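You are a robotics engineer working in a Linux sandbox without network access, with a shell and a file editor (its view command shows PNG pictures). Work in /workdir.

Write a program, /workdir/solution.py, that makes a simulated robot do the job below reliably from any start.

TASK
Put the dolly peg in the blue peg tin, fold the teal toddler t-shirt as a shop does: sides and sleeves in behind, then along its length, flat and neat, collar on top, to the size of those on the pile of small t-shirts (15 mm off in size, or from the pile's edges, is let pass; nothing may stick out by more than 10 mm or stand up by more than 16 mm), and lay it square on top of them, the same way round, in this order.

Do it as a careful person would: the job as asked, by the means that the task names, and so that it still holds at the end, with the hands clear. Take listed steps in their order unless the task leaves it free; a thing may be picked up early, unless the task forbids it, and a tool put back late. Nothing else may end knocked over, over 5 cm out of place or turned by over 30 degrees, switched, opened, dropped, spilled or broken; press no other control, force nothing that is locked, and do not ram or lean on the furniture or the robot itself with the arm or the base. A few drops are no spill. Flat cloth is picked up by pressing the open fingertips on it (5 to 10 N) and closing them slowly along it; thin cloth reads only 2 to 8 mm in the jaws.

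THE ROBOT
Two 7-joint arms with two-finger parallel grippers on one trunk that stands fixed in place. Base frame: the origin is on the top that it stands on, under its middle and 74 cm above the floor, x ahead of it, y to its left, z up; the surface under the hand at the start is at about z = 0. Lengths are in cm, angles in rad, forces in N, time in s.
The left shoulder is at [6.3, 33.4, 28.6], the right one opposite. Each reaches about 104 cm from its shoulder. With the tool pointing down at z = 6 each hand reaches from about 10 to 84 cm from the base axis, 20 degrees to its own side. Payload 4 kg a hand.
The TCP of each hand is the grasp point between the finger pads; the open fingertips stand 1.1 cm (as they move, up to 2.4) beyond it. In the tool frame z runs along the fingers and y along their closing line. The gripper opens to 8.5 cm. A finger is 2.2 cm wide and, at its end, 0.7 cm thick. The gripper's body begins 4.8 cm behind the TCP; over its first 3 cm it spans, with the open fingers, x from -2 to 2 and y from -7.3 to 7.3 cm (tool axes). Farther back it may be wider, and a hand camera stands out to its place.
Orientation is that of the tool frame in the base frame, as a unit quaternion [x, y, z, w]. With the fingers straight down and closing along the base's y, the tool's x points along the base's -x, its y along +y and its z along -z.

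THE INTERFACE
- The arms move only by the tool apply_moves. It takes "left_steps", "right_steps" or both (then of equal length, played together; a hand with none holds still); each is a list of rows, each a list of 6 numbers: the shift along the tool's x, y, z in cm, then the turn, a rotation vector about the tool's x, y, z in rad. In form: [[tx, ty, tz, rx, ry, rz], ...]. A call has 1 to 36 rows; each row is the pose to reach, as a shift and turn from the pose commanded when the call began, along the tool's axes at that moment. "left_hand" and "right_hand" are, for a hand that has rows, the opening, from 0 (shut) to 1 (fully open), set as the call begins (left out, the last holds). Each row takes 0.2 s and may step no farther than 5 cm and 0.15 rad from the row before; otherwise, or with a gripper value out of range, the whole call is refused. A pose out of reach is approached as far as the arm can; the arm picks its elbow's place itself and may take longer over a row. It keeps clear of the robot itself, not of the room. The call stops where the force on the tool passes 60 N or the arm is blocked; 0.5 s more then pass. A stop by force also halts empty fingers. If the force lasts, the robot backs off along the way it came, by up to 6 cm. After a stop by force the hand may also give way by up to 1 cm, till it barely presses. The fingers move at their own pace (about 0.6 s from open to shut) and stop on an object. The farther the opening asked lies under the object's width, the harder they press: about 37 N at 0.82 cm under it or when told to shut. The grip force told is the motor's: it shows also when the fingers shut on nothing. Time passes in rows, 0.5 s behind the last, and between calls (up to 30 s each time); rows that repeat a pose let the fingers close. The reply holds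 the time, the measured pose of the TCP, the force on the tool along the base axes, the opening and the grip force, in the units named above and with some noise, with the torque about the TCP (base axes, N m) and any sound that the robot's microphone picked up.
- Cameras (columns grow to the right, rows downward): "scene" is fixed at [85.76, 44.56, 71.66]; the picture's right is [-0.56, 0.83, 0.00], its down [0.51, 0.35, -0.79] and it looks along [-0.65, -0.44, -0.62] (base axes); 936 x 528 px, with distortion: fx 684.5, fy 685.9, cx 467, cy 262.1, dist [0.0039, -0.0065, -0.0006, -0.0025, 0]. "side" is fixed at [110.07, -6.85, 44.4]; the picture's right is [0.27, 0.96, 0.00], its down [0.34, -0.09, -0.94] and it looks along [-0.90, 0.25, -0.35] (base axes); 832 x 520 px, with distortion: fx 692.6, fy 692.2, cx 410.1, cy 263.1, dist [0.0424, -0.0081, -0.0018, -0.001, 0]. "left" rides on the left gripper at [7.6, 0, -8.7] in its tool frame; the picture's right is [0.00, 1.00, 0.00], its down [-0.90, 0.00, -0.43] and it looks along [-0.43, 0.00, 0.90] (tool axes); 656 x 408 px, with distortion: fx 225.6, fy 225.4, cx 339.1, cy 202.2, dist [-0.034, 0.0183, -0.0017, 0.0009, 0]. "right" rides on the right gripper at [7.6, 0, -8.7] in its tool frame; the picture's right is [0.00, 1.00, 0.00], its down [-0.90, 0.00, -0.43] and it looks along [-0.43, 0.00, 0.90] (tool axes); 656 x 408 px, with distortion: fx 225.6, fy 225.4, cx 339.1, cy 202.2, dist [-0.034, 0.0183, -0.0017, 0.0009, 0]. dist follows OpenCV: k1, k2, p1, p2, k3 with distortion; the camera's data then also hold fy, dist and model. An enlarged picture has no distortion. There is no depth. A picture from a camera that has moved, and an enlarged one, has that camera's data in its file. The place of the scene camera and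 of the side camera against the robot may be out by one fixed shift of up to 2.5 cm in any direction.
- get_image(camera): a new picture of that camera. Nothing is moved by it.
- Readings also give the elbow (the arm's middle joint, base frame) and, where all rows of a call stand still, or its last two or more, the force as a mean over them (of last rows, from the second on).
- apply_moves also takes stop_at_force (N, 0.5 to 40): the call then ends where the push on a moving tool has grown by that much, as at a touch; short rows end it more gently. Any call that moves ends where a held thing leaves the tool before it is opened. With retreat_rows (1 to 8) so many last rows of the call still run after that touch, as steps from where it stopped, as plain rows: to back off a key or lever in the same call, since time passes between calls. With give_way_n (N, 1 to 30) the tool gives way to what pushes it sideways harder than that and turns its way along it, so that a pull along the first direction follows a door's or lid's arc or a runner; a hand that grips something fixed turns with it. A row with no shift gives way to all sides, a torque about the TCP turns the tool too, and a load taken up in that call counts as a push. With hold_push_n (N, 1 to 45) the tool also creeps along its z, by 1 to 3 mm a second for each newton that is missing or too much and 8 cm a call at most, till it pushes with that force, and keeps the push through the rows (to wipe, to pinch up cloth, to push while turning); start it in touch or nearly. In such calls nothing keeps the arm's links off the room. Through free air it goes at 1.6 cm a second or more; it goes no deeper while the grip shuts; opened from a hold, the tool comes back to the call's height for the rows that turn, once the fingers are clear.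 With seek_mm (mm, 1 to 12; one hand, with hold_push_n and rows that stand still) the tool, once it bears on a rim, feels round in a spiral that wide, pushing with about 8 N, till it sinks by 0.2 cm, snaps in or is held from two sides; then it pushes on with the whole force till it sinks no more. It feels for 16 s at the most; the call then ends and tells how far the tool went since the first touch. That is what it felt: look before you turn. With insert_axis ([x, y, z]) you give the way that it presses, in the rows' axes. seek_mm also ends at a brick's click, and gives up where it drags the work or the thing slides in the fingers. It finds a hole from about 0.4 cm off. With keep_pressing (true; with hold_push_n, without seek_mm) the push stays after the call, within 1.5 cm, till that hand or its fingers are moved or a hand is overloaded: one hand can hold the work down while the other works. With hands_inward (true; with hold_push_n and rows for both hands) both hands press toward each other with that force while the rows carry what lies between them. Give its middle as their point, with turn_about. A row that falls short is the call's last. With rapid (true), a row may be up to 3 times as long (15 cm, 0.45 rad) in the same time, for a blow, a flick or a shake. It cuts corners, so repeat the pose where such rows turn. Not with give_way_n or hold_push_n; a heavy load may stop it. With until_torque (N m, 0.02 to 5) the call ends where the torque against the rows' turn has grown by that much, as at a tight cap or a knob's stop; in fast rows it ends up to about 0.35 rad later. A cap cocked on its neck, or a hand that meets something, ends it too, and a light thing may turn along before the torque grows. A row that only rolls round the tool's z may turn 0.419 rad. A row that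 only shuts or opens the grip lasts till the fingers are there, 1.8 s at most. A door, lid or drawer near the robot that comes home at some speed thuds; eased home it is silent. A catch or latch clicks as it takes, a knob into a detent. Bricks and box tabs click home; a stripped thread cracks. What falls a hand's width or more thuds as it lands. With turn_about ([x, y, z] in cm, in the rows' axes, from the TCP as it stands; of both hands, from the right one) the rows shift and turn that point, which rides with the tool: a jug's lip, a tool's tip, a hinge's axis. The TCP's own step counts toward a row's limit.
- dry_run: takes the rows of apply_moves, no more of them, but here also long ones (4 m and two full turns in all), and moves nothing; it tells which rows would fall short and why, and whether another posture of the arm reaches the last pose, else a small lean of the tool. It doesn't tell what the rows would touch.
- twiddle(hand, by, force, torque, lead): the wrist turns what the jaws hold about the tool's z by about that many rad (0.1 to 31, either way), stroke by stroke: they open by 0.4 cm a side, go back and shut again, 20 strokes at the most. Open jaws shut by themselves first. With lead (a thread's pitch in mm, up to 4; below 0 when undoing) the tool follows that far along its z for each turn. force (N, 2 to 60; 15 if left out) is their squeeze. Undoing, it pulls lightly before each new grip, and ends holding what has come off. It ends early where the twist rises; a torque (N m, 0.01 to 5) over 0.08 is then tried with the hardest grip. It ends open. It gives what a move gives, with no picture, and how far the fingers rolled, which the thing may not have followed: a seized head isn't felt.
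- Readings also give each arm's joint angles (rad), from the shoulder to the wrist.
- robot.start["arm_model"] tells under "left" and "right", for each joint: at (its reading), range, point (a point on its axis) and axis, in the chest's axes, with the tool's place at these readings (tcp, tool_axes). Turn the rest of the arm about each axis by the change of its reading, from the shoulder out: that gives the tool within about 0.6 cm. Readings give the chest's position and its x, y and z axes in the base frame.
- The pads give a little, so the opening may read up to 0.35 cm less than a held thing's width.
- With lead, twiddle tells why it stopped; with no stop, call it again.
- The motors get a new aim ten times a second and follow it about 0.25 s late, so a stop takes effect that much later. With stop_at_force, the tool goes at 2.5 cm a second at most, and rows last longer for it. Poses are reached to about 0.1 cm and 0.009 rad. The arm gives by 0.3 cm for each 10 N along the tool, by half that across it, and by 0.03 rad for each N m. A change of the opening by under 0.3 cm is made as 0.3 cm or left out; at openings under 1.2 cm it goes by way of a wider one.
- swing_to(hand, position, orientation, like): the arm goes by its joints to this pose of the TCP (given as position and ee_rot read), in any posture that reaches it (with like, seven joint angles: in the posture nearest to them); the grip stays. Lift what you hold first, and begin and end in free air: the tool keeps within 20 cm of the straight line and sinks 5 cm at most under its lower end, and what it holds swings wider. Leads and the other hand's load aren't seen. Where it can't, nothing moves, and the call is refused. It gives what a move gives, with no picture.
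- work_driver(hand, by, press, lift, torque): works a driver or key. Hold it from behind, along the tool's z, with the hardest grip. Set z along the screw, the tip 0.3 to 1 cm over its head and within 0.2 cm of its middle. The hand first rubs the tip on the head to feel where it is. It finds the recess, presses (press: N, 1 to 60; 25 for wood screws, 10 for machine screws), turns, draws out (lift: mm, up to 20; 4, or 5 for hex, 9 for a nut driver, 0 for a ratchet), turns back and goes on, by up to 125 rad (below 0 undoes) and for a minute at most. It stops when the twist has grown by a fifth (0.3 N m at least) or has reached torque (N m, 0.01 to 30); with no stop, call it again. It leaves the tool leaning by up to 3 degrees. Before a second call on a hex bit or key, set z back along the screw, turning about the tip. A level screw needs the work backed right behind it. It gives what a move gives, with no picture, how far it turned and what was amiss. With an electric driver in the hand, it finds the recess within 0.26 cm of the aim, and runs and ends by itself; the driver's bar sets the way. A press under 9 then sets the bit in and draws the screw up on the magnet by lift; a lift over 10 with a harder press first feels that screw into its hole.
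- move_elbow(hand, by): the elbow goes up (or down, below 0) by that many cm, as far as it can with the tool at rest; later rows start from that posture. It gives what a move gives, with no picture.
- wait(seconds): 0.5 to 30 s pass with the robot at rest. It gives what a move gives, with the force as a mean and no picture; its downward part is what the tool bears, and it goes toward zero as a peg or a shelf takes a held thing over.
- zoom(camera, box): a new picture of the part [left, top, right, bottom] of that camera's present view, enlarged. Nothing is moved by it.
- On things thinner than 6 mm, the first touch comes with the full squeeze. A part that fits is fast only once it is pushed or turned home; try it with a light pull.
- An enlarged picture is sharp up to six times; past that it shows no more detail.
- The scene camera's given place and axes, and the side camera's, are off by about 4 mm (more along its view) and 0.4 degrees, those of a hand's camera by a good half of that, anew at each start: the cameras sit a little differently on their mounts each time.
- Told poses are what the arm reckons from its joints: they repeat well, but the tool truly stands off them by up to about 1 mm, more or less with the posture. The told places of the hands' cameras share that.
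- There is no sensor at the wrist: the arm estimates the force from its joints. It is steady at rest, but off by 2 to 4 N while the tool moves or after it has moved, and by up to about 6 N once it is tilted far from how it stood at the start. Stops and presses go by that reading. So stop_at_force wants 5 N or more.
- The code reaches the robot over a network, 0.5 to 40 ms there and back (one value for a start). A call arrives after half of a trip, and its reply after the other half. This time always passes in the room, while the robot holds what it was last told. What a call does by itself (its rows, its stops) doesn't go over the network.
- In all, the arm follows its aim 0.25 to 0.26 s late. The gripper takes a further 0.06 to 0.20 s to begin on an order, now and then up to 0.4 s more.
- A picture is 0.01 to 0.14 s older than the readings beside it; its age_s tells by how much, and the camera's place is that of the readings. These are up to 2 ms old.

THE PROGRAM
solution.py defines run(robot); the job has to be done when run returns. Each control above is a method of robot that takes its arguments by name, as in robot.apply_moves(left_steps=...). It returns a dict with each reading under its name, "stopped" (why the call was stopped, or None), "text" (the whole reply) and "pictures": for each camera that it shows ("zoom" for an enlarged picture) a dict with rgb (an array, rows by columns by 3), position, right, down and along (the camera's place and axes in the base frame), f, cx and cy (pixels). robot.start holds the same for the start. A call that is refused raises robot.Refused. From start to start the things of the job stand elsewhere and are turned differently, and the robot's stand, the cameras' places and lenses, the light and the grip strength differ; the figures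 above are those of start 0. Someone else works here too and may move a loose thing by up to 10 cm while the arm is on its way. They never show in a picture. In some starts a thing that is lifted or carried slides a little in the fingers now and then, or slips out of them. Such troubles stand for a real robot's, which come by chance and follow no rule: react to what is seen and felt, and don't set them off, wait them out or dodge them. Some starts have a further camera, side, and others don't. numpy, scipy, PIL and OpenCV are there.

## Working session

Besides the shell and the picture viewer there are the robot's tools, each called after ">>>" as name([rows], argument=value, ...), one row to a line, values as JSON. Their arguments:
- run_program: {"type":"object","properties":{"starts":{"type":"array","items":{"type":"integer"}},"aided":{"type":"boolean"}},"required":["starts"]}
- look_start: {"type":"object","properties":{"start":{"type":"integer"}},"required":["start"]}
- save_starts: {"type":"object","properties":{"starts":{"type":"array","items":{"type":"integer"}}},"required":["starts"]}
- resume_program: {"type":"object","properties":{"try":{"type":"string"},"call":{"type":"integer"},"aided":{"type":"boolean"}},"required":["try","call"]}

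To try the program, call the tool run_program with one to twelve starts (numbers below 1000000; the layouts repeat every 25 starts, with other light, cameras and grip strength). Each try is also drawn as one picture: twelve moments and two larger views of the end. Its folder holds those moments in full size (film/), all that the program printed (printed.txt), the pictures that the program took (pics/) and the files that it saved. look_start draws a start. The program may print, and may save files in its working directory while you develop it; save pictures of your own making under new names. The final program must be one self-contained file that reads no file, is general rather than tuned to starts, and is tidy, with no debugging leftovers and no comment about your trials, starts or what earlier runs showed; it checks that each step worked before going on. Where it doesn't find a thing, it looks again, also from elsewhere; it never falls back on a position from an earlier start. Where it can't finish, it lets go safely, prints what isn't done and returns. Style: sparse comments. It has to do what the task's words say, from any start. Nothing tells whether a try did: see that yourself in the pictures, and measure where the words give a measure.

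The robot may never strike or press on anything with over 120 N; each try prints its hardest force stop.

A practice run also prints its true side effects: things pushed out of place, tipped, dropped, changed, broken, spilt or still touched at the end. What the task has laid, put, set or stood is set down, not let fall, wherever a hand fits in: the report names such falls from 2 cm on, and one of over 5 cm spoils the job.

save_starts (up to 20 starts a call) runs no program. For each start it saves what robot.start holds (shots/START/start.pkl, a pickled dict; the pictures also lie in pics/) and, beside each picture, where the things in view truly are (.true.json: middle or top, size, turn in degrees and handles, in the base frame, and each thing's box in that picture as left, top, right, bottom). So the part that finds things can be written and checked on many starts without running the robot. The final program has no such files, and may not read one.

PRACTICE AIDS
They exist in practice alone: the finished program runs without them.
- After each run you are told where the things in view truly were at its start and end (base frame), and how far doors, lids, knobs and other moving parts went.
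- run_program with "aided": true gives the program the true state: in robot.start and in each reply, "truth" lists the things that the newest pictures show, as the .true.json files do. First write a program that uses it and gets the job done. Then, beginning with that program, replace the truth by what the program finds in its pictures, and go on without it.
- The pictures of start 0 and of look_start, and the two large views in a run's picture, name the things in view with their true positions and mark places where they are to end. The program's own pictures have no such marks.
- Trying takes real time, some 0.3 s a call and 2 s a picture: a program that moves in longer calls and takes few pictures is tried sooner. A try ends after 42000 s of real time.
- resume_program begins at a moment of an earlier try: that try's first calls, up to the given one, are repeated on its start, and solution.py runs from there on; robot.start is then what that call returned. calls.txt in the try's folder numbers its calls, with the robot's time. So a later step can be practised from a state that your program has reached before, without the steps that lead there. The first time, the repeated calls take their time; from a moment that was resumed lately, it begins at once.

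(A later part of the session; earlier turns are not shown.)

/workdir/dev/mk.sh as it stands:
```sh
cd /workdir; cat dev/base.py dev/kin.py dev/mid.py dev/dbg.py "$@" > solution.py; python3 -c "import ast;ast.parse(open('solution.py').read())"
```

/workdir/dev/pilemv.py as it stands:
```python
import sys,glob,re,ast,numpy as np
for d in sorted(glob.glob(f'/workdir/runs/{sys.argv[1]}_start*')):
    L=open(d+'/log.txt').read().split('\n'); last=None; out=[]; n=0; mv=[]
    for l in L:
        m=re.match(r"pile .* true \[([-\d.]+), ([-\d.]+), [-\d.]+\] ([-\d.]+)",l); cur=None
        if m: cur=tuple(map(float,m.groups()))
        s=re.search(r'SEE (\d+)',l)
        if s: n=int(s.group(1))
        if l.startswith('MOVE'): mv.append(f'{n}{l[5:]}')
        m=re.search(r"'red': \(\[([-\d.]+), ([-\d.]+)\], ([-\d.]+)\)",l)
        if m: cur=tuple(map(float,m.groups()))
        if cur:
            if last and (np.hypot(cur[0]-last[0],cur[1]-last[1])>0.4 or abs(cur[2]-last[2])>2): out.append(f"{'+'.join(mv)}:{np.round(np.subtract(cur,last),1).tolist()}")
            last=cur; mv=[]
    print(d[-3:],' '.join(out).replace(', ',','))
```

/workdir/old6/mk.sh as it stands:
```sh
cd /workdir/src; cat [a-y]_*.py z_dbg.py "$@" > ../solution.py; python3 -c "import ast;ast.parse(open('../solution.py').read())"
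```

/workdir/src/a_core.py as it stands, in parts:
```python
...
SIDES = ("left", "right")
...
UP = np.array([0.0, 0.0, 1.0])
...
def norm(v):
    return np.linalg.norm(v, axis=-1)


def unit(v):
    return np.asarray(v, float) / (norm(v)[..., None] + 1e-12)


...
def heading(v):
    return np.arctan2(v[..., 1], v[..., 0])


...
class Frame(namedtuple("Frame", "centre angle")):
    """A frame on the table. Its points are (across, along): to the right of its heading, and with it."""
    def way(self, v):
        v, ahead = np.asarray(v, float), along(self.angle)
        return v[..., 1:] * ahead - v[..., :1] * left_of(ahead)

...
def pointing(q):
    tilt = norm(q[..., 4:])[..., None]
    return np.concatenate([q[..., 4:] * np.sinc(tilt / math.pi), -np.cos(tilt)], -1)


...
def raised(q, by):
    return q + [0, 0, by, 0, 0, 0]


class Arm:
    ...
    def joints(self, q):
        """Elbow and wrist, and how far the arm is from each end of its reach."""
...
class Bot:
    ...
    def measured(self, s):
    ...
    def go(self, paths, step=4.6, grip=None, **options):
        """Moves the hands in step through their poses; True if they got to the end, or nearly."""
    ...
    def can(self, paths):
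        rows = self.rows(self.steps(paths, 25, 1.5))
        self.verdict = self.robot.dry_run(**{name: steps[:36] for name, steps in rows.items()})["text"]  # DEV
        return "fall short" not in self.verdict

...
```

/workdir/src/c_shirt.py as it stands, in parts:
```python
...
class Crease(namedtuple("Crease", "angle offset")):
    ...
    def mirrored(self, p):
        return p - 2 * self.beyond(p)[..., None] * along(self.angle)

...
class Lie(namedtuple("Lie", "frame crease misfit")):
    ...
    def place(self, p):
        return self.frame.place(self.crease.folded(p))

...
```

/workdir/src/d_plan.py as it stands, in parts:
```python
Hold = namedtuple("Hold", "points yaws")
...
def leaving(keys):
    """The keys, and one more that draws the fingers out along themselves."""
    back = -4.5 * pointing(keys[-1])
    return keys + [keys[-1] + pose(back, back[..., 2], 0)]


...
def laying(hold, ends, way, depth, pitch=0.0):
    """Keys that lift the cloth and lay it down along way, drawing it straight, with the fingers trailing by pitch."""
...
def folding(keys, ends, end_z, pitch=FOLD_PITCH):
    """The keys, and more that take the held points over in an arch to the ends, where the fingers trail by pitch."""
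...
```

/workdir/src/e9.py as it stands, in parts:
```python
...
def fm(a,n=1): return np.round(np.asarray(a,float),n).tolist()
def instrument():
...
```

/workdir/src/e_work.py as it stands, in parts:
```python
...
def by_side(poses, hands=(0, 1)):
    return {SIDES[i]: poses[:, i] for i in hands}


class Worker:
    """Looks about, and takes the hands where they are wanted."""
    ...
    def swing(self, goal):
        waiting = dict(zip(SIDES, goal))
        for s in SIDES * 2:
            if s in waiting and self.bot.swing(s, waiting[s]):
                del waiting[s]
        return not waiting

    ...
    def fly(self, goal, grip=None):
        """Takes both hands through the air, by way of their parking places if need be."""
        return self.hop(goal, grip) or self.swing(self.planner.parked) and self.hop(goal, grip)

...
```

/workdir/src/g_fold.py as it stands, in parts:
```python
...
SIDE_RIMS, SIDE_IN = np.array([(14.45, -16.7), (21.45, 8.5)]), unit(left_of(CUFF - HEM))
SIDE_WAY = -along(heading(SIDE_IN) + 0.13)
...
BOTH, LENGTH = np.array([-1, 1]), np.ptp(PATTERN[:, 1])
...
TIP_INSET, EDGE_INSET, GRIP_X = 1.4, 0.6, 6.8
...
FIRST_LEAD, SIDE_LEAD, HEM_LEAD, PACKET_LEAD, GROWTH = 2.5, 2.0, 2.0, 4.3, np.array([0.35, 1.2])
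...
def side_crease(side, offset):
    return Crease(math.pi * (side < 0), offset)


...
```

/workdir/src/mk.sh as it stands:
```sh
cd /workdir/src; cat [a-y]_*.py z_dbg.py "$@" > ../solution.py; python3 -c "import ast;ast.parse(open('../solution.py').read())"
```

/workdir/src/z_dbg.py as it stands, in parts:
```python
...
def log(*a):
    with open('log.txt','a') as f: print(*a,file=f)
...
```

```bash
cd /workdir; python3 dev/pilemv.py 042 2>&1 | tail -20 | cut -c1-250; grep -n -E "MOVE|pinch|carry|^pile|CANNOT" runs/042_start619/log.txt | sed -n 10,34p | cut -c1-250
```

```text
600 
601 
603 
604 
605 
607 
609 
610 
611 
616 
617 
619 7packet:[0.0,-1.5,-2.0] 23packet:[0.1,-1.0,-2.0]
54:[  963r 173.9s]  carry True {'right': [15.23, -7.54, 5.2, 2.8, -0.0, -0.0], 'left': [49.84, 12.44, 5.2, 3.9, -0.0, 0.0]}  | l [49.8, 12.5, 7.6] w0.37 g5.4 F[0.9, -1.5, 0.1] | r [15.1, -7.5, 7.6] w0.37 g20.8 F[-0.3, -0.1, 0.4]
66:MOVE open
68:[ 1068r 217.8s]  pinch True {'left': [27.81, 28.6, 0.05, 0.65, -0.12, -0.08], 'right': [7.79, 13.48, 0.05, 3.79, 0.0, 0.0]}  | l [28.2, 28.9, 2.7] w0.2 g20.9 F[0.6, -1.8, 7.0] | r [7.7, 13.5, 2.6] w0.2 g21.3 F[-0.3, -1.5, 4.2]
71:[ 1196r 228.0s]  carry True {'left': [3.15, 17.84, 0.9, 2.07, 0.38, 0.18], 'right': [14.14, -4.71, 0.9, 5.15, 0.16, 0.07]}  | l [2.2, 17.5, 3.0] w0.2 g20.9 F[0.0, -0.8, 2.0] | r [13.6, -4.9, 3.3] w0.2 g21.1 F[0.0, 0.3, 0.3]
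82:MOVE side
84:[ 1299r 264.5s]  pinch True {'right': [15.63, -5.44, 0.05, 3.32, -0.01, -0.0], 'left': [41.03, 0.59, 0.05, 0.18, 0.0, 0.0]}  | l [41.0, 0.6, 2.7] w0.41 g20.6 F[-1.7, -1.3, 8.1] | r [15.6, -5.3, 2.6] w0.27 g20.3 F[-0.3, 0.3, 4.5]
87:[ 1498r 276.8s]  carry True {'right': [20.99, -3.43, 1.4, 4.74, -0.7, 0.04], 'left': [29.37, 21.35, 1.4, 1.6, -0.7, 0.04]}  | l [30.9, 21.3, 3.2] w0.37 g21.0 F[-0.8, -0.7, 1.6] | r [22.4, -3.5, 3.2] w0.27 g20.8 F[-1.7, -0.5, 0.1]
97:MOVE strip
99:[ 1654r 298.2s]  pinch True {'right': [38.6, -3.14, 0.05, 4.44, -0.0, -0.0], 'left': [45.83, 22.67, 0.05, 4.44, -0.0, 0.0]}  | l [45.8, 22.7, 2.6] w0.31 g4.1 F[-0.3, -0.9, 5.2] | r [38.4, -3.1, 2.6] w0.31 g3.3 F[-0.7, 0.5, 3.0]
102:[ 1715r 301.7s]  carry True {'right': [31.88, -2.8, 1.4, 4.44, 0.69, -0.03], 'left': [27.29, 23.61, 1.4, 4.44, 0.12, 0.29]}  | l [27.0, 23.0, 3.7] w0.27 g4.1 F[0.6, -0.3, 1.6] | r [30.2, -2.7, 3.3] w0.31 g3.2 F[-2.2, 0.5, 1.7]
111:MOVE packet
113:[ 1809r 322.7s]  pinch True {'left': [19.7, -6.07, 0.05, -0.03, 0.01, -0.0], 'right': [33.33, -5.19, 0.05, 3.11, -0.01, 0.0]}  | l [19.7, -6.0, 2.8] w0.27 g21.0 F[-0.5, 2.7, 11.9] | r [33.2, -5.0, 2.8] w0.37 g21.2 F[-1.0, 0.5, 6.1]
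116:[ 1887r 327.0s]  carry True {'left': [20.74, 27.67, 2.0, -0.02, -0.26, 0.17], 'right': [34.29, 25.95, 2.0, 3.11, -0.19, 0.1]}  | l [21.4, 27.3, 4.3] w0.24 g20.7 F[0.1, -1.1, 2.1] | r [34.6, 25.6, 4.4] w0.37 g20.1 F[-1.0, -0.5, -1.1]
123:pile [22.38, -20.82] 8.4 [17.1, 18.9] true [22.4, -20.8, 3.0] -82.0 [18.0, 19.9, 2.0]
125:MOVE stacked
132:[ 2058r 370.1s]  pinch True {'right': [20.3, 12.01, 0.05, 3.11, 0.13, -0.0], 'left': [33.87, 11.08, 0.05, 3.11, -0.11, 0.0]}  | l [34.3, 11.1, 3.1] w1.05 g18.0 F[-1.6, 2.1, 19.0] | r [19.9, 12.3, 3.1] w0.85 g18.7 F[0.7, -0.6, 5.3]
136:[ 2230r 376.7s]  carry True {'right': [17.77, -28.38, 5.8, 4.89, -0.4, 0.05], 'left': [15.78, -14.93, 5.8, 4.75, -0.23, -0.17]}  | l [16.4, -14.7, 8.1] w0.88 g14.2 F[1.6, 1.2, 6.3] | r [18.6, -28.5, 8.2] w0.75 g16.7 F[2.6, -0.6, 1.5]
198:MOVE kite
200:[ 3195r 564.0s]  pinch True {'left': [11.26, -15.19, 4.15, 2.45, 0.01, -0.01]}  | l [11.2, -15.2, 7.0] w0.65 g3.4 F[-2.6, 2.9, 12.9] | r [46.0, -51.0, 28.4] w3.94 g0.1 F[-1.1, -0.4, 0.3]
204:[ 3317r 575.0s]  carry True {'left': [10.01, -8.24, 0.9, 3.71, -0.01, 0.01]}  | l [10.2, -8.3, 3.3] w0.27 g20.9 F[0.5, 0.7, 3.5] | r [46.0, -51.0, 28.4] w3.94 g0.1 F[-0.7, -0.4, 0.1]
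216:MOVE kite
219:[ 3454r 605.1s]  pinch True {'right': [32.38, 6.08, 0.05, 3.26, 0.02, 0.0]}  | l [46.0, 51.0, 28.4] w2.99 g0.1 F[0.5, -1.6, 1.2] | r [32.2, 6.1, 2.7] w0.44 g5.4 F[0.3, -1.6, 2.4]
223:[ 3564r 615.7s]  carry True {'right': [29.87, 26.48, 0.9, 5.05, 0.0, 0.0]}  | l [45.9, 51.0, 28.4] w2.99 g0.0 F[-0.6, -1.1, 1.1] | r [29.8, 26.5, 3.3] w0.41 g5.1 F[1.5, -2.1, -1.1]
235:MOVE hung
237:[ 3637r 644.3s]  pinch True {'right': [47.18, -13.4, 0.05, 5.26, 0.0, -0.0], 'left': [29.82, 26.38, 0.05, 1.95, -0.02, 0.05]}  | l [29.8, 26.3, 2.5] w0.44 g20.7 F[-0.9, -1.4, 3.5] | r [47.2, -13.3, 2.7] w0.44 g20.7 F[0.7, 0.6, 6.2]
```

```bash
cd /workdir; cp -r src old7; cat > src/x6.txt <<'E'
CASES=[([(5.51,22.25),(30.16,32.86)],0.41,[(47.89,11.59),(22.1,15.93)],(0.3,0.63)),
       ([(8.84,20.54),(29.85,35.55)],0.62,[(52.03,11.11),(26.65,17.42)],(0.34,0.61))]
def swv(b,s):
    R=b.arm[s]; q=b.measured(s); e,w,_=R.joints(q); a=unit(w-R.shoulder); up=unit(UP-a*a[2]); lat=np.cross(up,a); d=b.last[s+'_elbow']-R.shoulder
    return round(math.atan2(d@lat,d@up),2),round(float(pointing(q)@lat),2),round(e[2]-b.last[s+'_elbow'][2],1)
def tell(b,tag):
    log(f'{tag:10s}',*[f"{s[0]} swv,lat,sag {swv(b,s)} el {fm(b.last[s+'_elbow'],0)} j {fm(b.last[s+'_joint angles'])}" for s in SIDES],[l[:150] for l in b.last['text'].split('\n') if not re.match(r'(time|left_|right_|chest|left joints|right joints)',l)])
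def experiment(robot):
    instrument(); W=Worker(robot); b=W.bot; half=8.8
    for pts,yaw,ends,lean in CASES:
        best=[]
        for lead,o in itertools.product(BOTH,BOTH):
            held=(SIDE_RIMS+EDGE_INSET*SIDE_IN)*(lead,1); m=side_crease(lead,half+FIRST_LEAD/2).mirrored(held); E=np.array(ends)[::o]
            f=Frame(0,0.0); a=heading(E[1]-E[0])-heading(f.way(m[1]-m[0])); f=Frame(E.mean(0)-Frame(0,a).way(m.mean(0)),a)
            hold=Hold(np.array(pts)[::o],np.array(yaw)); keys=folding(laying(hold,f.place(held),f.way([SIDE_WAY*(lead,1)]),41),f.place(m),1.4)
            best.append((norm(keys[-1][:,4:]-lean).sum(),keys))
        keys=min(best,key=lambda t:t[0])[1]; keys=[raised(k,max(0,8-k[0,2])*0.9) if i<3 else k for i,k in enumerate(keys)]
        routes=W.planner.routes(leaving(keys)); log('routes',len(routes),fm(routes[0].poses[-2],2))
        for lift in (0,1):
            W.swing(W.planner.parked); r=routes[0]; W.fly(r.poses[0]); tell(b,'over'); P=by_side(r.poses[1:],r.hands)
            if lift:
                for s in SIDES:
                    try: b.last=robot.move_elbow(hand=s,by=10); tell(b,'lifted '+s); log('      tcp miss',fm(b.measured(s)-b.cmd[s],2),b.last['time'])
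                    except robot.Refused as e: log('refused',e)
            log('can',b.can(P))
            for k in range(0,len(r.poses)-1,2):
                b.go({s:p[k:k+2] for s,p in P.items()}); tell(b,f'key {k+2}')
E
sh src/mk.sh e9.py e10.py x6.txt
```

```text
(no output)
```

>>> run_program(starts=[610], aided=true)

```text
start 610: the program ran to its end; ended at 177 s after 68 calls; force stops 0; side effects: duck tee is still touched; picture: runs/043_start610/film.png
truly, at the start (base frame, cm): dolly peg middle [37.4, -3.6, 0.8], turned 154.0 degrees; peg tin top [49.4, 3.7, 0.4], turned -47.0 degrees; teal toddler t-shirt middle [14.1, 9.4, 2.3], its own corners (two of the hem, then the upper outer ends) [[10.0, 1.3, 0.2], [19.0, 3.0, 1.5], [24.5, 8.2, 1.1], [4.0, 13.1, 0.1]], the middle of its top edge [23.5, 15.6, 1.5], 24% lying open; blue peg tin middle [49.4, 3.7, 1.8], turned -47.0 degrees; folded red t-shirt middle [21.5, -18.0, 3.0], turned -29.0 degrees; folded cream t-shirt middle [22.0, -17.6, 1.0], turned -31.0 degrees
truly, at the end (base frame, cm): dolly peg middle [37.4, -3.6, 0.8], turned 154.0 degrees; peg tin top [51.8, -7.6, 0.4], turned -50.0 degrees; teal toddler t-shirt middle [12.7, 7.4, 1.9], its own corners (two of the hem, then the upper outer ends) [[8.0, -0.3, 0.2], [16.2, 0.6, 0.5], [23.0, 3.3, 1.1], [3.4, 12.9, 0.1]], the middle of its top edge [22.2, 9.7, 2.8], 24% lying open; blue peg tin middle [51.8, -7.6, 1.8], turned -50.0 degrees; folded cream t-shirt middle [22.0, -17.6, 1.0], turned -31.0 degrees; folded red t-shirt middle [21.5, -18.0, 3.0], turned -29.0 degrees
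```

```bash
cd /workdir; cut -c1-330 runs/043_start610/log.txt
```

```text
variant None
routes 2 [[22.1, 15.93, 1.4, 2.57, 0.3, 0.63], [47.89, 11.59, 1.4, 5.71, 0.3, 0.63]]
over       l swv,lat,sag (0.37, -0.0, np.float64(1.9)) el [18.0, 44.0, 67.0] j [-0.7, 0.4, -0.9, 2.4, 0.6, 0.6, 2.1] r swv,lat,sag (-0.22, -0.18, np.float64(0.7)) el [8.0, -6.0, 60.0] j [1.5, 0.7, -0.3, 1.6, 0.5, 0.8, -1.7] []
   CANNOT left hand would fall short: row 19 (row 19: the arm would meet the robot's body; short by 4.9 cm and 0.157 rad; another posture of the arm reaches the last pose) / right hand would fall short: row 1 (row 1: the arm would meet the other arm; short by 0.4 cm and 0.035 rad; another posture of the arm reaches the last pose
can False
   short 12.6 time: 24.6 / left_position: [30.25, 32.81, 9.52] / left_ee_rot: [-0.206, 0.978, -0.002, -0.016] / left_ft_force: [-0.1, -0.2, 1.3] / left_moment: [0.21, 0.07, -0.07] / left_width: 8.53 / left_gripper_force: 0.1 / l
[   30r  24.6s]    GO CUT  | l [30.2, 32.8, 9.5] w8.53 g0.1 F[-0.1, -0.2, 1.3] | r [5.0, 22.0, 10.1] w8.53 g0.1 F[0.0, -1.1, -0.8]
        tee [[10.0,1.3,0.2],[19.0,3.0,1.5],[24.5,8.2,1.1],[4.0,13.1,0.1]] neck [23.5,15.6,1.5] top 6.0 open 0.24
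        right hand out of reach, approached as far as the arm can: row 1 (row 1: the arm would meet the other arm; short by 0.4 cm and 0.035 rad)
key 2      l swv,lat,sag (0.38, -0.01, np.float64(2.0)) el [19.0, 45.0, 67.0] j [-0.7, 0.4, -0.9, 2.4, 0.6, 0.6, 2.1] r swv,lat,sag (-0.23, -0.18, np.float64(0.7)) el [8.0, -5.0, 60.0] j [1.5, 0.7, -0.3, 1.5, 0.5, 0.8, -1.6] ['right hand out of reach, approached as far as the arm can: row 1 (row 1: the arm would meet the other a
   short 41.1 time: 25.5 / left_position: [31.69, 32.45, 18.33] / left_ee_rot: [-0.209, 0.978, -0.014, -0.015] / left_ft_force: [-1.0, 0.5, -2.0] / left_moment: [0.11, -0.22, 0.02] / left_width: 8.53 / left_gripper_force: 0.0 / 
[   31r  25.5s]    GO CUT  | l [31.7, 32.5, 18.3] w8.53 g0.0 F[-1.0, 0.5, -2.0] | r [6.1, 21.7, 15.0] w8.53 g0.0 F[-0.6, 0.2, 1.4]
        tee [[10.0,1.3,0.2],[19.0,3.0,1.5],[24.5,8.2,1.1],[4.0,13.1,0.1]] neck [23.5,15.6,1.5] top 6.0 open 0.24
        right hand out of reach, approached as far as the arm can: row 2 (row 2: the arm would meet the other arm; short by 3.0 cm and 0.0 rad)
key 4      l swv,lat,sag (0.3, -0.03, np.float64(1.0)) el [10.0, 42.0, 70.0] j [-1.1, 0.3, -1.2, 2.2, 0.3, 0.9, 2.4] r swv,lat,sag (-0.24, -0.17, np.float64(0.7)) el [10.0, -8.0, 62.0] j [1.5, 0.7, -0.3, 1.5, 0.5, 0.9, -1.6] ['right hand out of reach, approached as far as the arm can: row 2 (row 2: the arm would meet the other a
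key 6      l swv,lat,sag (-1.02, 0.06, np.float64(4.4)) el [-7.0, 19.0, 66.0] j [-0.9, -0.4, -1.1, 1.2, -0.5, 2.0, 0.6] r swv,lat,sag (-0.03, 0.08, np.float64(-0.0)) el [6.0, -34.0, 71.0] j [0.0, 0.0, -0.4, 1.3, -0.1, 1.9, 1.6] []
key 8      l swv,lat,sag (-0.72, -0.03, np.float64(4.2)) el [-9.0, 21.0, 66.0] j [-0.8, -0.5, -1.6, 1.5, -0.4, 1.8, -0.2] r swv,lat,sag (-0.18, 0.03, np.float64(0.4)) el [15.0, -32.0, 70.0] j [0.2, 0.2, -0.6, 1.5, 0.1, 1.6, 1.8] []
key 10     l swv,lat,sag (-0.52, 0.04, np.float64(3.4)) el [1.0, 16.0, 67.0] j [-1.4, -0.4, -1.7, 2.2, -0.3, 1.1, 0.4] r swv,lat,sag (-0.35, 0.02, np.float64(1.4)) el [30.0, -20.0, 61.0] j [0.5, 0.7, -0.5, 1.4, 0.3, 1.2, 1.5] []
key 12     l swv,lat,sag (-0.42, 0.01, np.float64(2.5)) el [23.0, 19.0, 64.0] j [-2.5, -0.5, -2.3, 2.5, -0.8, 0.5, 1.5] r swv,lat,sag (-0.4, 0.01, np.float64(1.3)) el [35.0, -10.0, 49.0] j [0.7, 1.1, -0.4, 1.0, 0.4, 1.2, 1.5] []
key 14     l swv,lat,sag (-0.5, 0.03, np.float64(3.6)) el [23.0, 18.0, 64.0] j [-2.5, -0.6, -2.1, 2.4, -0.9, 0.6, 1.6] r swv,lat,sag (-0.41, 0.01, np.float64(1.3)) el [36.0, -9.0, 47.0] j [0.7, 1.1, -0.4, 0.9, 0.4, 1.2, 1.5] []
key 16     l swv,lat,sag (-0.83, 0.3, np.float64(9.3)) el [1.0, 5.0, 59.0] j [-1.4, -0.7, -1.7, 2.4, -0.6, 0.7, 0.8] r swv,lat,sag (-0.36, 0.12, np.float64(1.6)) el [34.0, -17.0, 55.0] j [0.5, 0.9, -0.4, 1.5, 0.4, 0.5, 1.5] []
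key 18     l swv,lat,sag (-0.54, 0.38, np.float64(4.4)) el [-3.0, 3.0, 57.0] j [-1.3, -0.8, -2.4, 2.2, -0.1, 0.8, -0.5] r swv,lat,sag (-0.25, 0.27, np.float64(0.9)) el [34.0, -20.0, 58.0] j [0.5, 0.8, -0.3, 1.9, 0.5, -0.2, 1.4] []
key 20     l swv,lat,sag (-0.46, 0.35, np.float64(3.0)) el [-3.0, 3.0, 57.0] j [-1.3, -0.8, -2.5, 2.0, 0.0, 0.9, -0.7] r swv,lat,sag (-0.24, 0.32, np.float64(0.8)) el [33.0, -23.0, 59.0] j [0.4, 0.8, -0.3, 2.1, 0.5, -0.3, 1.5] []
   swing left [46.0, 51.0, 26.0, 3.6, 0.0, 0.0] True
   swing right [46.0, -51.0, 26.0, 2.7, 0.0, 0.0] True
over       l swv,lat,sag (0.37, -0.0, np.float64(1.9)) el [18.0, 44.0, 67.0] j [-0.7, 0.4, -0.9, 2.4, 0.6, 0.6, 2.1] r swv,lat,sag (-0.21, -0.19, np.float64(0.6)) el [8.0, -6.0, 60.0] j [1.5, 0.7, -0.3, 1.6, 0.6, 0.8, -1.7] []
lifted left l swv,lat,sag (0.15, -0.0, np.float64(0.4)) el [17.0, 38.0, 69.0] j [-0.4, 0.3, -0.4, 2.4, 0.2, 0.5, 2.5] r swv,lat,sag (-0.22, -0.19, np.float64(0.6)) el [8.0, -6.0, 60.0] j [1.5, 0.7, -0.3, 1.6, 0.6, 0.8, -1.7] ['left hand out of reach, approached as far as the arm can: row 1']
      tcp miss [0.06, -0.06, 0.0, 0.0, -0.0, -0.0] 66.9
lifted right l swv,lat,sag (0.16, -0.0, np.float64(0.4)) el [17.0, 38.0, 69.0] j [-0.4, 0.3, -0.4, 2.4, 0.2, 0.5, 2.5] r swv,lat,sag (-0.09, -0.19, np.float64(0.1)) el [5.0, -6.0, 61.0] j [1.6, 0.7, -0.1, 1.6, 0.4, 0.7, -1.5] ['right hand out of reach, approached as far as the arm can: row 1']
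      tcp miss [-0.02, 0.03, -0.14, 0.0, 0.01, 0.0] 68.1
   CANNOT right hand would fall short: row 1 (row 1: the arm would meet the other arm; short by 0.5 cm and 0.052 rad; another posture of the arm reaches the last pose) {'right': [46.7, 9.0, 4.8, 5.7, 0.3, 0.6], 'left': [20.9, 13.3, 4.8, 2.6, 0.3, 0.6]}
can False
   short 12.5 time: 68.9 / left_position: [30.19, 32.87, 9.6] / left_ee_rot: [-0.207, 0.978, -0.003, -0.017] / left_ft_force: [0.7, -1.2, 1.1] / left_moment: [0.33, 0.2, 0.1] / left_width: 8.53 / left_gripper_force: 0.0 / left_j
[  158r  68.9s]    GO CUT  | l [30.2, 32.9, 9.6] w8.53 g0.0 F[0.7, -1.2, 1.1] | r [5.1, 22.0, 9.9] w8.53 g0.0 F[2.2, 0.6, 0.7]
        tee [[9.0,0.4,0.2],[17.3,1.7,0.5],[23.8,5.2,1.0],[3.5,12.9,0.1]] neck [23.3,13.2,2.3] top 5.7 open 0.24
        right hand out of reach, approached as far as the arm can: row 1 (row 1: the arm would meet the other arm; short by 0.5 cm and 0.052 rad)
key 2      l swv,lat,sag (0.16, -0.01, np.float64(0.4)) el [18.0, 38.0, 69.0] j [-0.4, 0.3, -0.4, 2.4, 0.3, 0.5, 2.4] r swv,lat,sag (-0.1, -0.18, np.float64(0.1)) el [5.0, -6.0, 60.0] j [1.6, 0.7, -0.1, 1.6, 0.4, 0.8, -1.5] ['right hand out of reach, approached as far as the arm can: row 1 (row 1: the arm would meet the other ar
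   short 40.2 time: 71.4 / left_position: [31.67, 32.46, 18.34] / left_ee_rot: [-0.208, 0.978, -0.012, -0.016] / left_ft_force: [-0.9, -1.9, -2.7] / left_moment: [0.45, -0.05, -0.02] / left_width: 8.53 / left_gripper_force: 0.
[  161r  71.4s]    GO CUT  | l [31.7, 32.5, 18.3] w8.53 g0.0 F[-0.9, -1.9, -2.7] | r [6.3, 21.6, 15.9] w8.53 g0.0 F[0.7, 0.0, 0.7]
        tee [[9.0,0.4,0.2],[17.3,1.7,0.5],[23.8,5.2,1.0],[3.5,12.9,0.1]] neck [23.3,13.2,2.3] top 5.7 open 0.24
        right hand out of reach, approached as far as the arm can: row 2 (row 2: the arm would meet the other arm; short by 2.0 cm and 0.0 rad)
key 4      l swv,lat,sag (0.57, -0.03, np.float64(3.9)) el [12.0, 50.0, 67.0] j [-1.2, 0.5, -1.5, 2.2, 0.5, 1.0, 2.1] r swv,lat,sag (-0.11, -0.17, np.float64(0.2)) el [7.0, -9.0, 63.0] j [1.6, 0.6, -0.1, 1.5, 0.3, 0.9, -1.4] ['right hand out of reach, approached as far as the arm can: row 2 (row 2: the arm would meet the other a
key 6      l swv,lat,sag (-0.08, 0.05, np.float64(0.0)) el [4.0, 33.0, 71.0] j [-1.3, 0.0, -2.4, 1.2, 0.1, 1.9, 0.0] r swv,lat,sag (-0.03, 0.08, np.float64(0.0)) el [7.0, -33.0, 71.0] j [0.4, 0.0, -0.0, 1.3, -0.1, 1.9, 1.6] []
key 8      l swv,lat,sag (-0.2, -0.03, np.float64(0.3)) el [2.0, 27.0, 70.0] j [-1.2, -0.2, -2.4, 1.5, -0.1, 1.7, -0.6] r swv,lat,sag (-0.06, 0.02, np.float64(0.0)) el [13.0, -29.0, 70.0] j [0.5, 0.2, -0.2, 1.5, 0.0, 1.6, 1.9] []
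key 10     l swv,lat,sag (-0.23, 0.04, np.float64(0.7)) el [6.0, 24.0, 70.0] j [-1.7, -0.2, -2.2, 2.2, -0.1, 1.0, 0.1] r swv,lat,sag (-0.12, 0.02, np.float64(0.2)) el [26.0, -16.0, 62.0] j [0.7, 0.7, -0.1, 1.4, 0.1, 1.2, 1.7] []
key 12     l swv,lat,sag (-0.28, 0.01, np.float64(1.2)) el [23.0, 23.0, 66.0] j [-2.7, -0.5, -2.5, 2.5, -0.6, 0.4, 1.3] r swv,lat,sag (-0.14, 0.0, np.float64(0.1)) el [32.0, -7.0, 50.0] j [0.8, 1.1, -0.1, 0.9, 0.1, 1.2, 1.7] []
key 14     l swv,lat,sag (-0.33, 0.03, np.float64(1.6)) el [22.0, 23.0, 66.0] j [-2.7, -0.5, -2.4, 2.4, -0.7, 0.4, 1.4] r swv,lat,sag (-0.15, 0.02, np.float64(0.2)) el [33.0, -6.0, 47.0] j [0.8, 1.1, -0.1, 0.8, 0.1, 1.1, 1.7] []
key 16     l swv,lat,sag (-0.63, 0.31, np.float64(5.5)) el [3.0, 9.0, 63.0] j [-1.5, -0.6, -1.9, 2.4, -0.4, 0.6, 0.5] r swv,lat,sag (-0.19, 0.12, np.float64(0.5)) el [32.0, -14.0, 56.0] j [0.6, 0.9, -0.2, 1.5, 0.1, 0.5, 1.7] []
key 18     l swv,lat,sag (-0.55, 0.38, np.float64(4.4)) el [-3.0, 4.0, 57.0] j [-1.3, -0.8, -2.3, 2.2, -0.1, 0.8, -0.5] r swv,lat,sag (-0.33, 0.27, np.float64(1.6)) el [35.0, -22.0, 56.0] j [0.4, 0.9, -0.4, 1.9, 0.1, -0.2, 1.9] []
key 20     l swv,lat,sag (-0.46, 0.35, np.float64(3.1)) el [-3.0, 3.0, 57.0] j [-1.3, -0.8, -2.5, 2.0, 0.0, 0.9, -0.6] r swv,lat,sag (-0.36, 0.32, np.float64(2.0)) el [35.0, -25.0, 58.0] j [0.3, 0.8, -0.5, 2.0, 0.2, -0.2, 1.9] []
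routes 2 [[26.65, 17.42, 1.4, 2.49, 0.34, 0.61], [52.03, 11.11, 1.4, 5.63, 0.34, 0.61]]
   swing left [46.0, 51.0, 26.0, 3.6, 0.0, 0.0] True
   swing right [46.0, -51.0, 26.0, 2.7, 0.0, 0.0] True
over       l swv,lat,sag (0.33, -0.01, np.float64(1.5)) el [16.0, 44.0, 68.0] j [-0.8, 0.4, -0.8, 2.4, 0.5, 0.6, 2.1] r swv,lat,sag (-0.35, -0.01, np.float64(1.4)) el [16.0, -6.0, 60.0] j [1.3, 0.8, -0.5, 1.5, 0.4, 0.9, -1.2] []
can True
key 2      l swv,lat,sag (0.26, -0.07, np.float64(0.9)) el [8.0, 41.0, 70.0] j [-1.2, 0.2, -1.1, 2.1, 0.1, 1.1, 2.5] r swv,lat,sag (-0.33, 0.0, np.float64(1.3)) el [15.0, -12.0, 64.0] j [1.2, 0.6, -0.5, 1.5, 0.3, 1.0, -1.2] []
key 4      l swv,lat,sag (0.07, -0.13, np.float64(0.1)) el [6.0, 34.0, 71.0] j [-1.1, 0.0, -1.2, 1.2, -0.1, 1.9, 1.9] r swv,lat,sag (-0.33, 0.08, np.float64(0.6)) el [16.0, -28.0, 69.0] j [0.6, 0.3, -0.7, 1.0, 0.1, 1.8, -0.1] []
key 6      l swv,lat,sag (-1.05, 0.06, np.float64(4.7)) el [-6.0, 18.0, 66.0] j [-0.9, -0.5, -1.1, 1.2, -0.5, 2.0, 0.7] r swv,lat,sag (-0.17, 0.08, np.float64(0.2)) el [9.0, -35.0, 70.0] j [-0.4, 0.1, -1.0, 1.2, 0.0, 1.9, 1.4] []
key 8      l swv,lat,sag (-0.7, -0.02, np.float64(4.2)) el [-7.0, 20.0, 66.0] j [-0.9, -0.4, -1.6, 1.6, -0.3, 1.8, -0.0] r swv,lat,sag (-0.47, 0.03, np.float64(2.0)) el [22.0, -35.0, 68.0] j [-0.1, 0.4, -1.0, 1.5, 0.3, 1.6, 1.5] []
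key 10     l swv,lat,sag (-0.53, 0.07, np.float64(3.5)) el [5.0, 15.0, 67.0] j [-1.6, -0.4, -1.8, 2.2, -0.3, 1.1, 0.7] r swv,lat,sag (-0.64, 0.02, np.float64(4.0)) el [36.0, -23.0, 57.0] j [0.4, 0.9, -0.8, 1.3, 0.6, 1.3, 1.3] []
key 12     l swv,lat,sag (-0.44, 0.03, np.float64(3.0)) el [25.0, 19.0, 63.0] j [-2.6, -0.6, -2.3, 2.3, -0.8, 0.6, 1.6] r swv,lat,sag (-0.69, 0.01, np.float64(3.4)) el [39.0, -13.0, 45.0] j [0.6, 1.2, -0.7, 0.8, 0.7, 1.3, 1.4] []
key 14     l swv,lat,sag (-0.45, 0.04, np.float64(3.0)) el [25.0, 20.0, 64.0] j [-2.6, -0.6, -2.3, 2.3, -0.8, 0.6, 1.6] r swv,lat,sag (-0.7, 0.01, np.float64(3.1)) el [39.0, -11.0, 43.0] j [0.6, 1.2, -0.7, 0.7, 0.7, 1.3, 1.4] []
key 16     l swv,lat,sag (-0.72, 0.35, np.float64(7.2)) el [6.0, 6.0, 61.0] j [-1.6, -0.7, -1.8, 2.4, -0.6, 0.5, 0.9] r swv,lat,sag (-0.63, 0.11, np.float64(4.3)) el [39.0, -21.0, 51.0] j [0.4, 1.0, -0.7, 1.4, 0.8, 0.7, 1.2] []
key 18     l swv,lat,sag (-0.62, 0.46, np.float64(5.7)) el [-2.0, 2.0, 56.0] j [-1.4, -0.9, -2.3, 2.2, -0.1, 0.7, -0.3] r swv,lat,sag (-0.08, 0.25, np.float64(0.1)) el [32.0, -17.0, 57.0] j [0.6, 0.8, -0.1, 1.9, 1.0, -0.2, 0.8] []
key 20     l swv,lat,sag (-0.51, 0.44, np.float64(3.8)) el [-2.0, 2.0, 56.0] j [-1.4, -0.8, -2.4, 2.1, 0.1, 0.8, -0.5] r swv,lat,sag (-0.01, 0.28, np.float64(0.1)) el [30.0, -17.0, 59.0] j [0.6, 0.8, 0.0, 2.0, 0.9, -0.4, 0.9] []
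   swing left [46.0, 51.0, 26.0, 3.6, 0.0, 0.0] True
   swing right [46.0, -51.0, 26.0, 2.7, 0.0, 0.0] True
over       l swv,lat,sag (0.34, -0.01, np.float64(1.6)) el [16.0, 45.0, 68.0] j [-0.8, 0.4, -0.8, 2.4, 0.5, 0.6, 2.1] r swv,lat,sag (-0.33, -0.01, np.float64(1.4)) el [15.0, -6.0, 60.0] j [1.3, 0.7, -0.5, 1.5, 0.4, 0.9, -1.2] []
lifted left l swv,lat,sag (0.06, -0.01, np.float64(0.1)) el [16.0, 36.0, 69.0] j [-0.3, 0.3, -0.1, 2.4, 0.1, 0.5, 2.6] r swv,lat,sag (-0.33, -0.01, np.float64(1.3)) el [15.0, -6.0, 60.0] j [1.3, 0.7, -0.5, 1.5, 0.4, 0.9, -1.2] ['left hand out of reach, approached as far as the arm can: row 1']
      tcp miss [-0.03, 0.1, 0.0, 0.0, -0.0, 0.0] 154.2
lifted right l swv,lat,sag (0.06, -0.01, np.float64(0.1)) el [17.0, 36.0, 69.0] j [-0.3, 0.3, -0.1, 2.4, 0.1, 0.5, 2.6] r swv,lat,sag (-0.28, -0.01, np.float64(1.0)) el [14.0, -6.0, 60.0] j [1.3, 0.7, -0.4, 1.5, 0.3, 0.9, -1.2] ['right hand out of reach, approached as far as the arm can: row 1']
      tcp miss [-0.14, -0.1, 0.08, 0.0, -0.0, -0.0] 155.2
can True
key 2      l swv,lat,sag (0.04, -0.07, np.float64(0.1)) el [9.0, 35.0, 70.0] j [-0.4, 0.1, -0.2, 2.1, -0.1, 1.1, 2.8] r swv,lat,sag (-0.27, 0.0, np.float64(0.9)) el [14.0, -12.0, 64.0] j [1.2, 0.6, -0.4, 1.5, 0.3, 1.0, -1.1] []
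key 4      l swv,lat,sag (0.02, -0.14, np.float64(-0.0)) el [5.0, 34.0, 71.0] j [-0.2, -0.0, -0.3, 1.2, -0.2, 1.9, 1.9] r swv,lat,sag (-0.26, 0.08, np.float64(0.3)) el [15.0, -27.0, 69.0] j [0.7, 0.3, -0.6, 1.0, 0.1, 1.8, -0.1] []
key 6      l swv,lat,sag (-0.38, 0.06, np.float64(0.7)) el [-0.0, 30.0, 70.0] j [-0.6, -0.2, -1.4, 1.2, -0.1, 1.9, 0.3] r swv,lat,sag (-0.15, 0.08, np.float64(0.2)) el [9.0, -35.0, 70.0] j [-0.4, 0.1, -0.9, 1.2, -0.0, 1.9, 1.5] []
key 8      l swv,lat,sag (-0.68, -0.02, np.float64(3.8)) el [-7.0, 20.0, 67.0] j [-0.9, -0.4, -1.6, 1.6, -0.3, 1.8, -0.0] r swv,lat,sag (-0.43, 0.03, np.float64(1.7)) el [21.0, -34.0, 68.0] j [-0.0, 0.4, -1.0, 1.5, 0.2, 1.6, 1.6] []
key 10     l swv,lat,sag (-0.53, 0.06, np.float64(3.5)) el [5.0, 15.0, 67.0] j [-1.6, -0.4, -1.8, 2.2, -0.3, 1.1, 0.6] r swv,lat,sag (-0.6, 0.02, np.float64(3.5)) el [35.0, -22.0, 57.0] j [0.4, 0.8, -0.8, 1.3, 0.5, 1.3, 1.4] []
key 12     l swv,lat,sag (-0.45, 0.02, np.float64(2.9)) el [25.0, 19.0, 63.0] j [-2.6, -0.6, -2.3, 2.3, -0.8, 0.6, 1.6] r swv,lat,sag (-0.64, 0.01, np.float64(2.9)) el [39.0, -13.0, 45.0] j [0.6, 1.2, -0.7, 0.8, 0.6, 1.3, 1.4] []
key 14     l swv,lat,sag (-0.46, 0.04, np.float64(3.1)) el [25.0, 20.0, 64.0] j [-2.6, -0.6, -2.3, 2.3, -0.8, 0.6, 1.6] r swv,lat,sag (-0.66, 0.02, np.float64(2.7)) el [39.0, -11.0, 43.0] j [0.6, 1.2, -0.7, 0.7, 0.6, 1.3, 1.5] []
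key 16     l swv,lat,sag (-0.7, 0.34, np.float64(6.9)) el [6.0, 7.0, 61.0] j [-1.6, -0.7, -1.9, 2.4, -0.6, 0.5, 0.9] r swv,lat,sag (-0.59, 0.11, np.float64(3.9)) el [39.0, -21.0, 52.0] j [0.4, 1.0, -0.7, 1.4, 0.8, 0.7, 1.2] []
key 18     l swv,lat,sag (-0.61, 0.46, np.float64(5.6)) el [-2.0, 2.0, 56.0] j [-1.4, -0.9, -2.3, 2.2, -0.1, 0.7, -0.3] r swv,lat,sag (-0.15, 0.25, np.float64(0.4)) el [33.0, -18.0, 57.0] j [0.5, 0.8, -0.2, 1.8, 0.9, -0.2, 0.9] []
key 20     l swv,lat,sag (-0.53, 0.44, np.float64(4.1)) el [-2.0, 2.0, 56.0] j [-1.4, -0.8, -2.4, 2.1, 0.0, 0.8, -0.5] r swv,lat,sag (-0.06, 0.29, np.float64(0.1)) el [31.0, -18.0, 59.0] j [0.6, 0.8, -0.1, 2.0, 0.9, -0.4, 1.0] []
end 397
```

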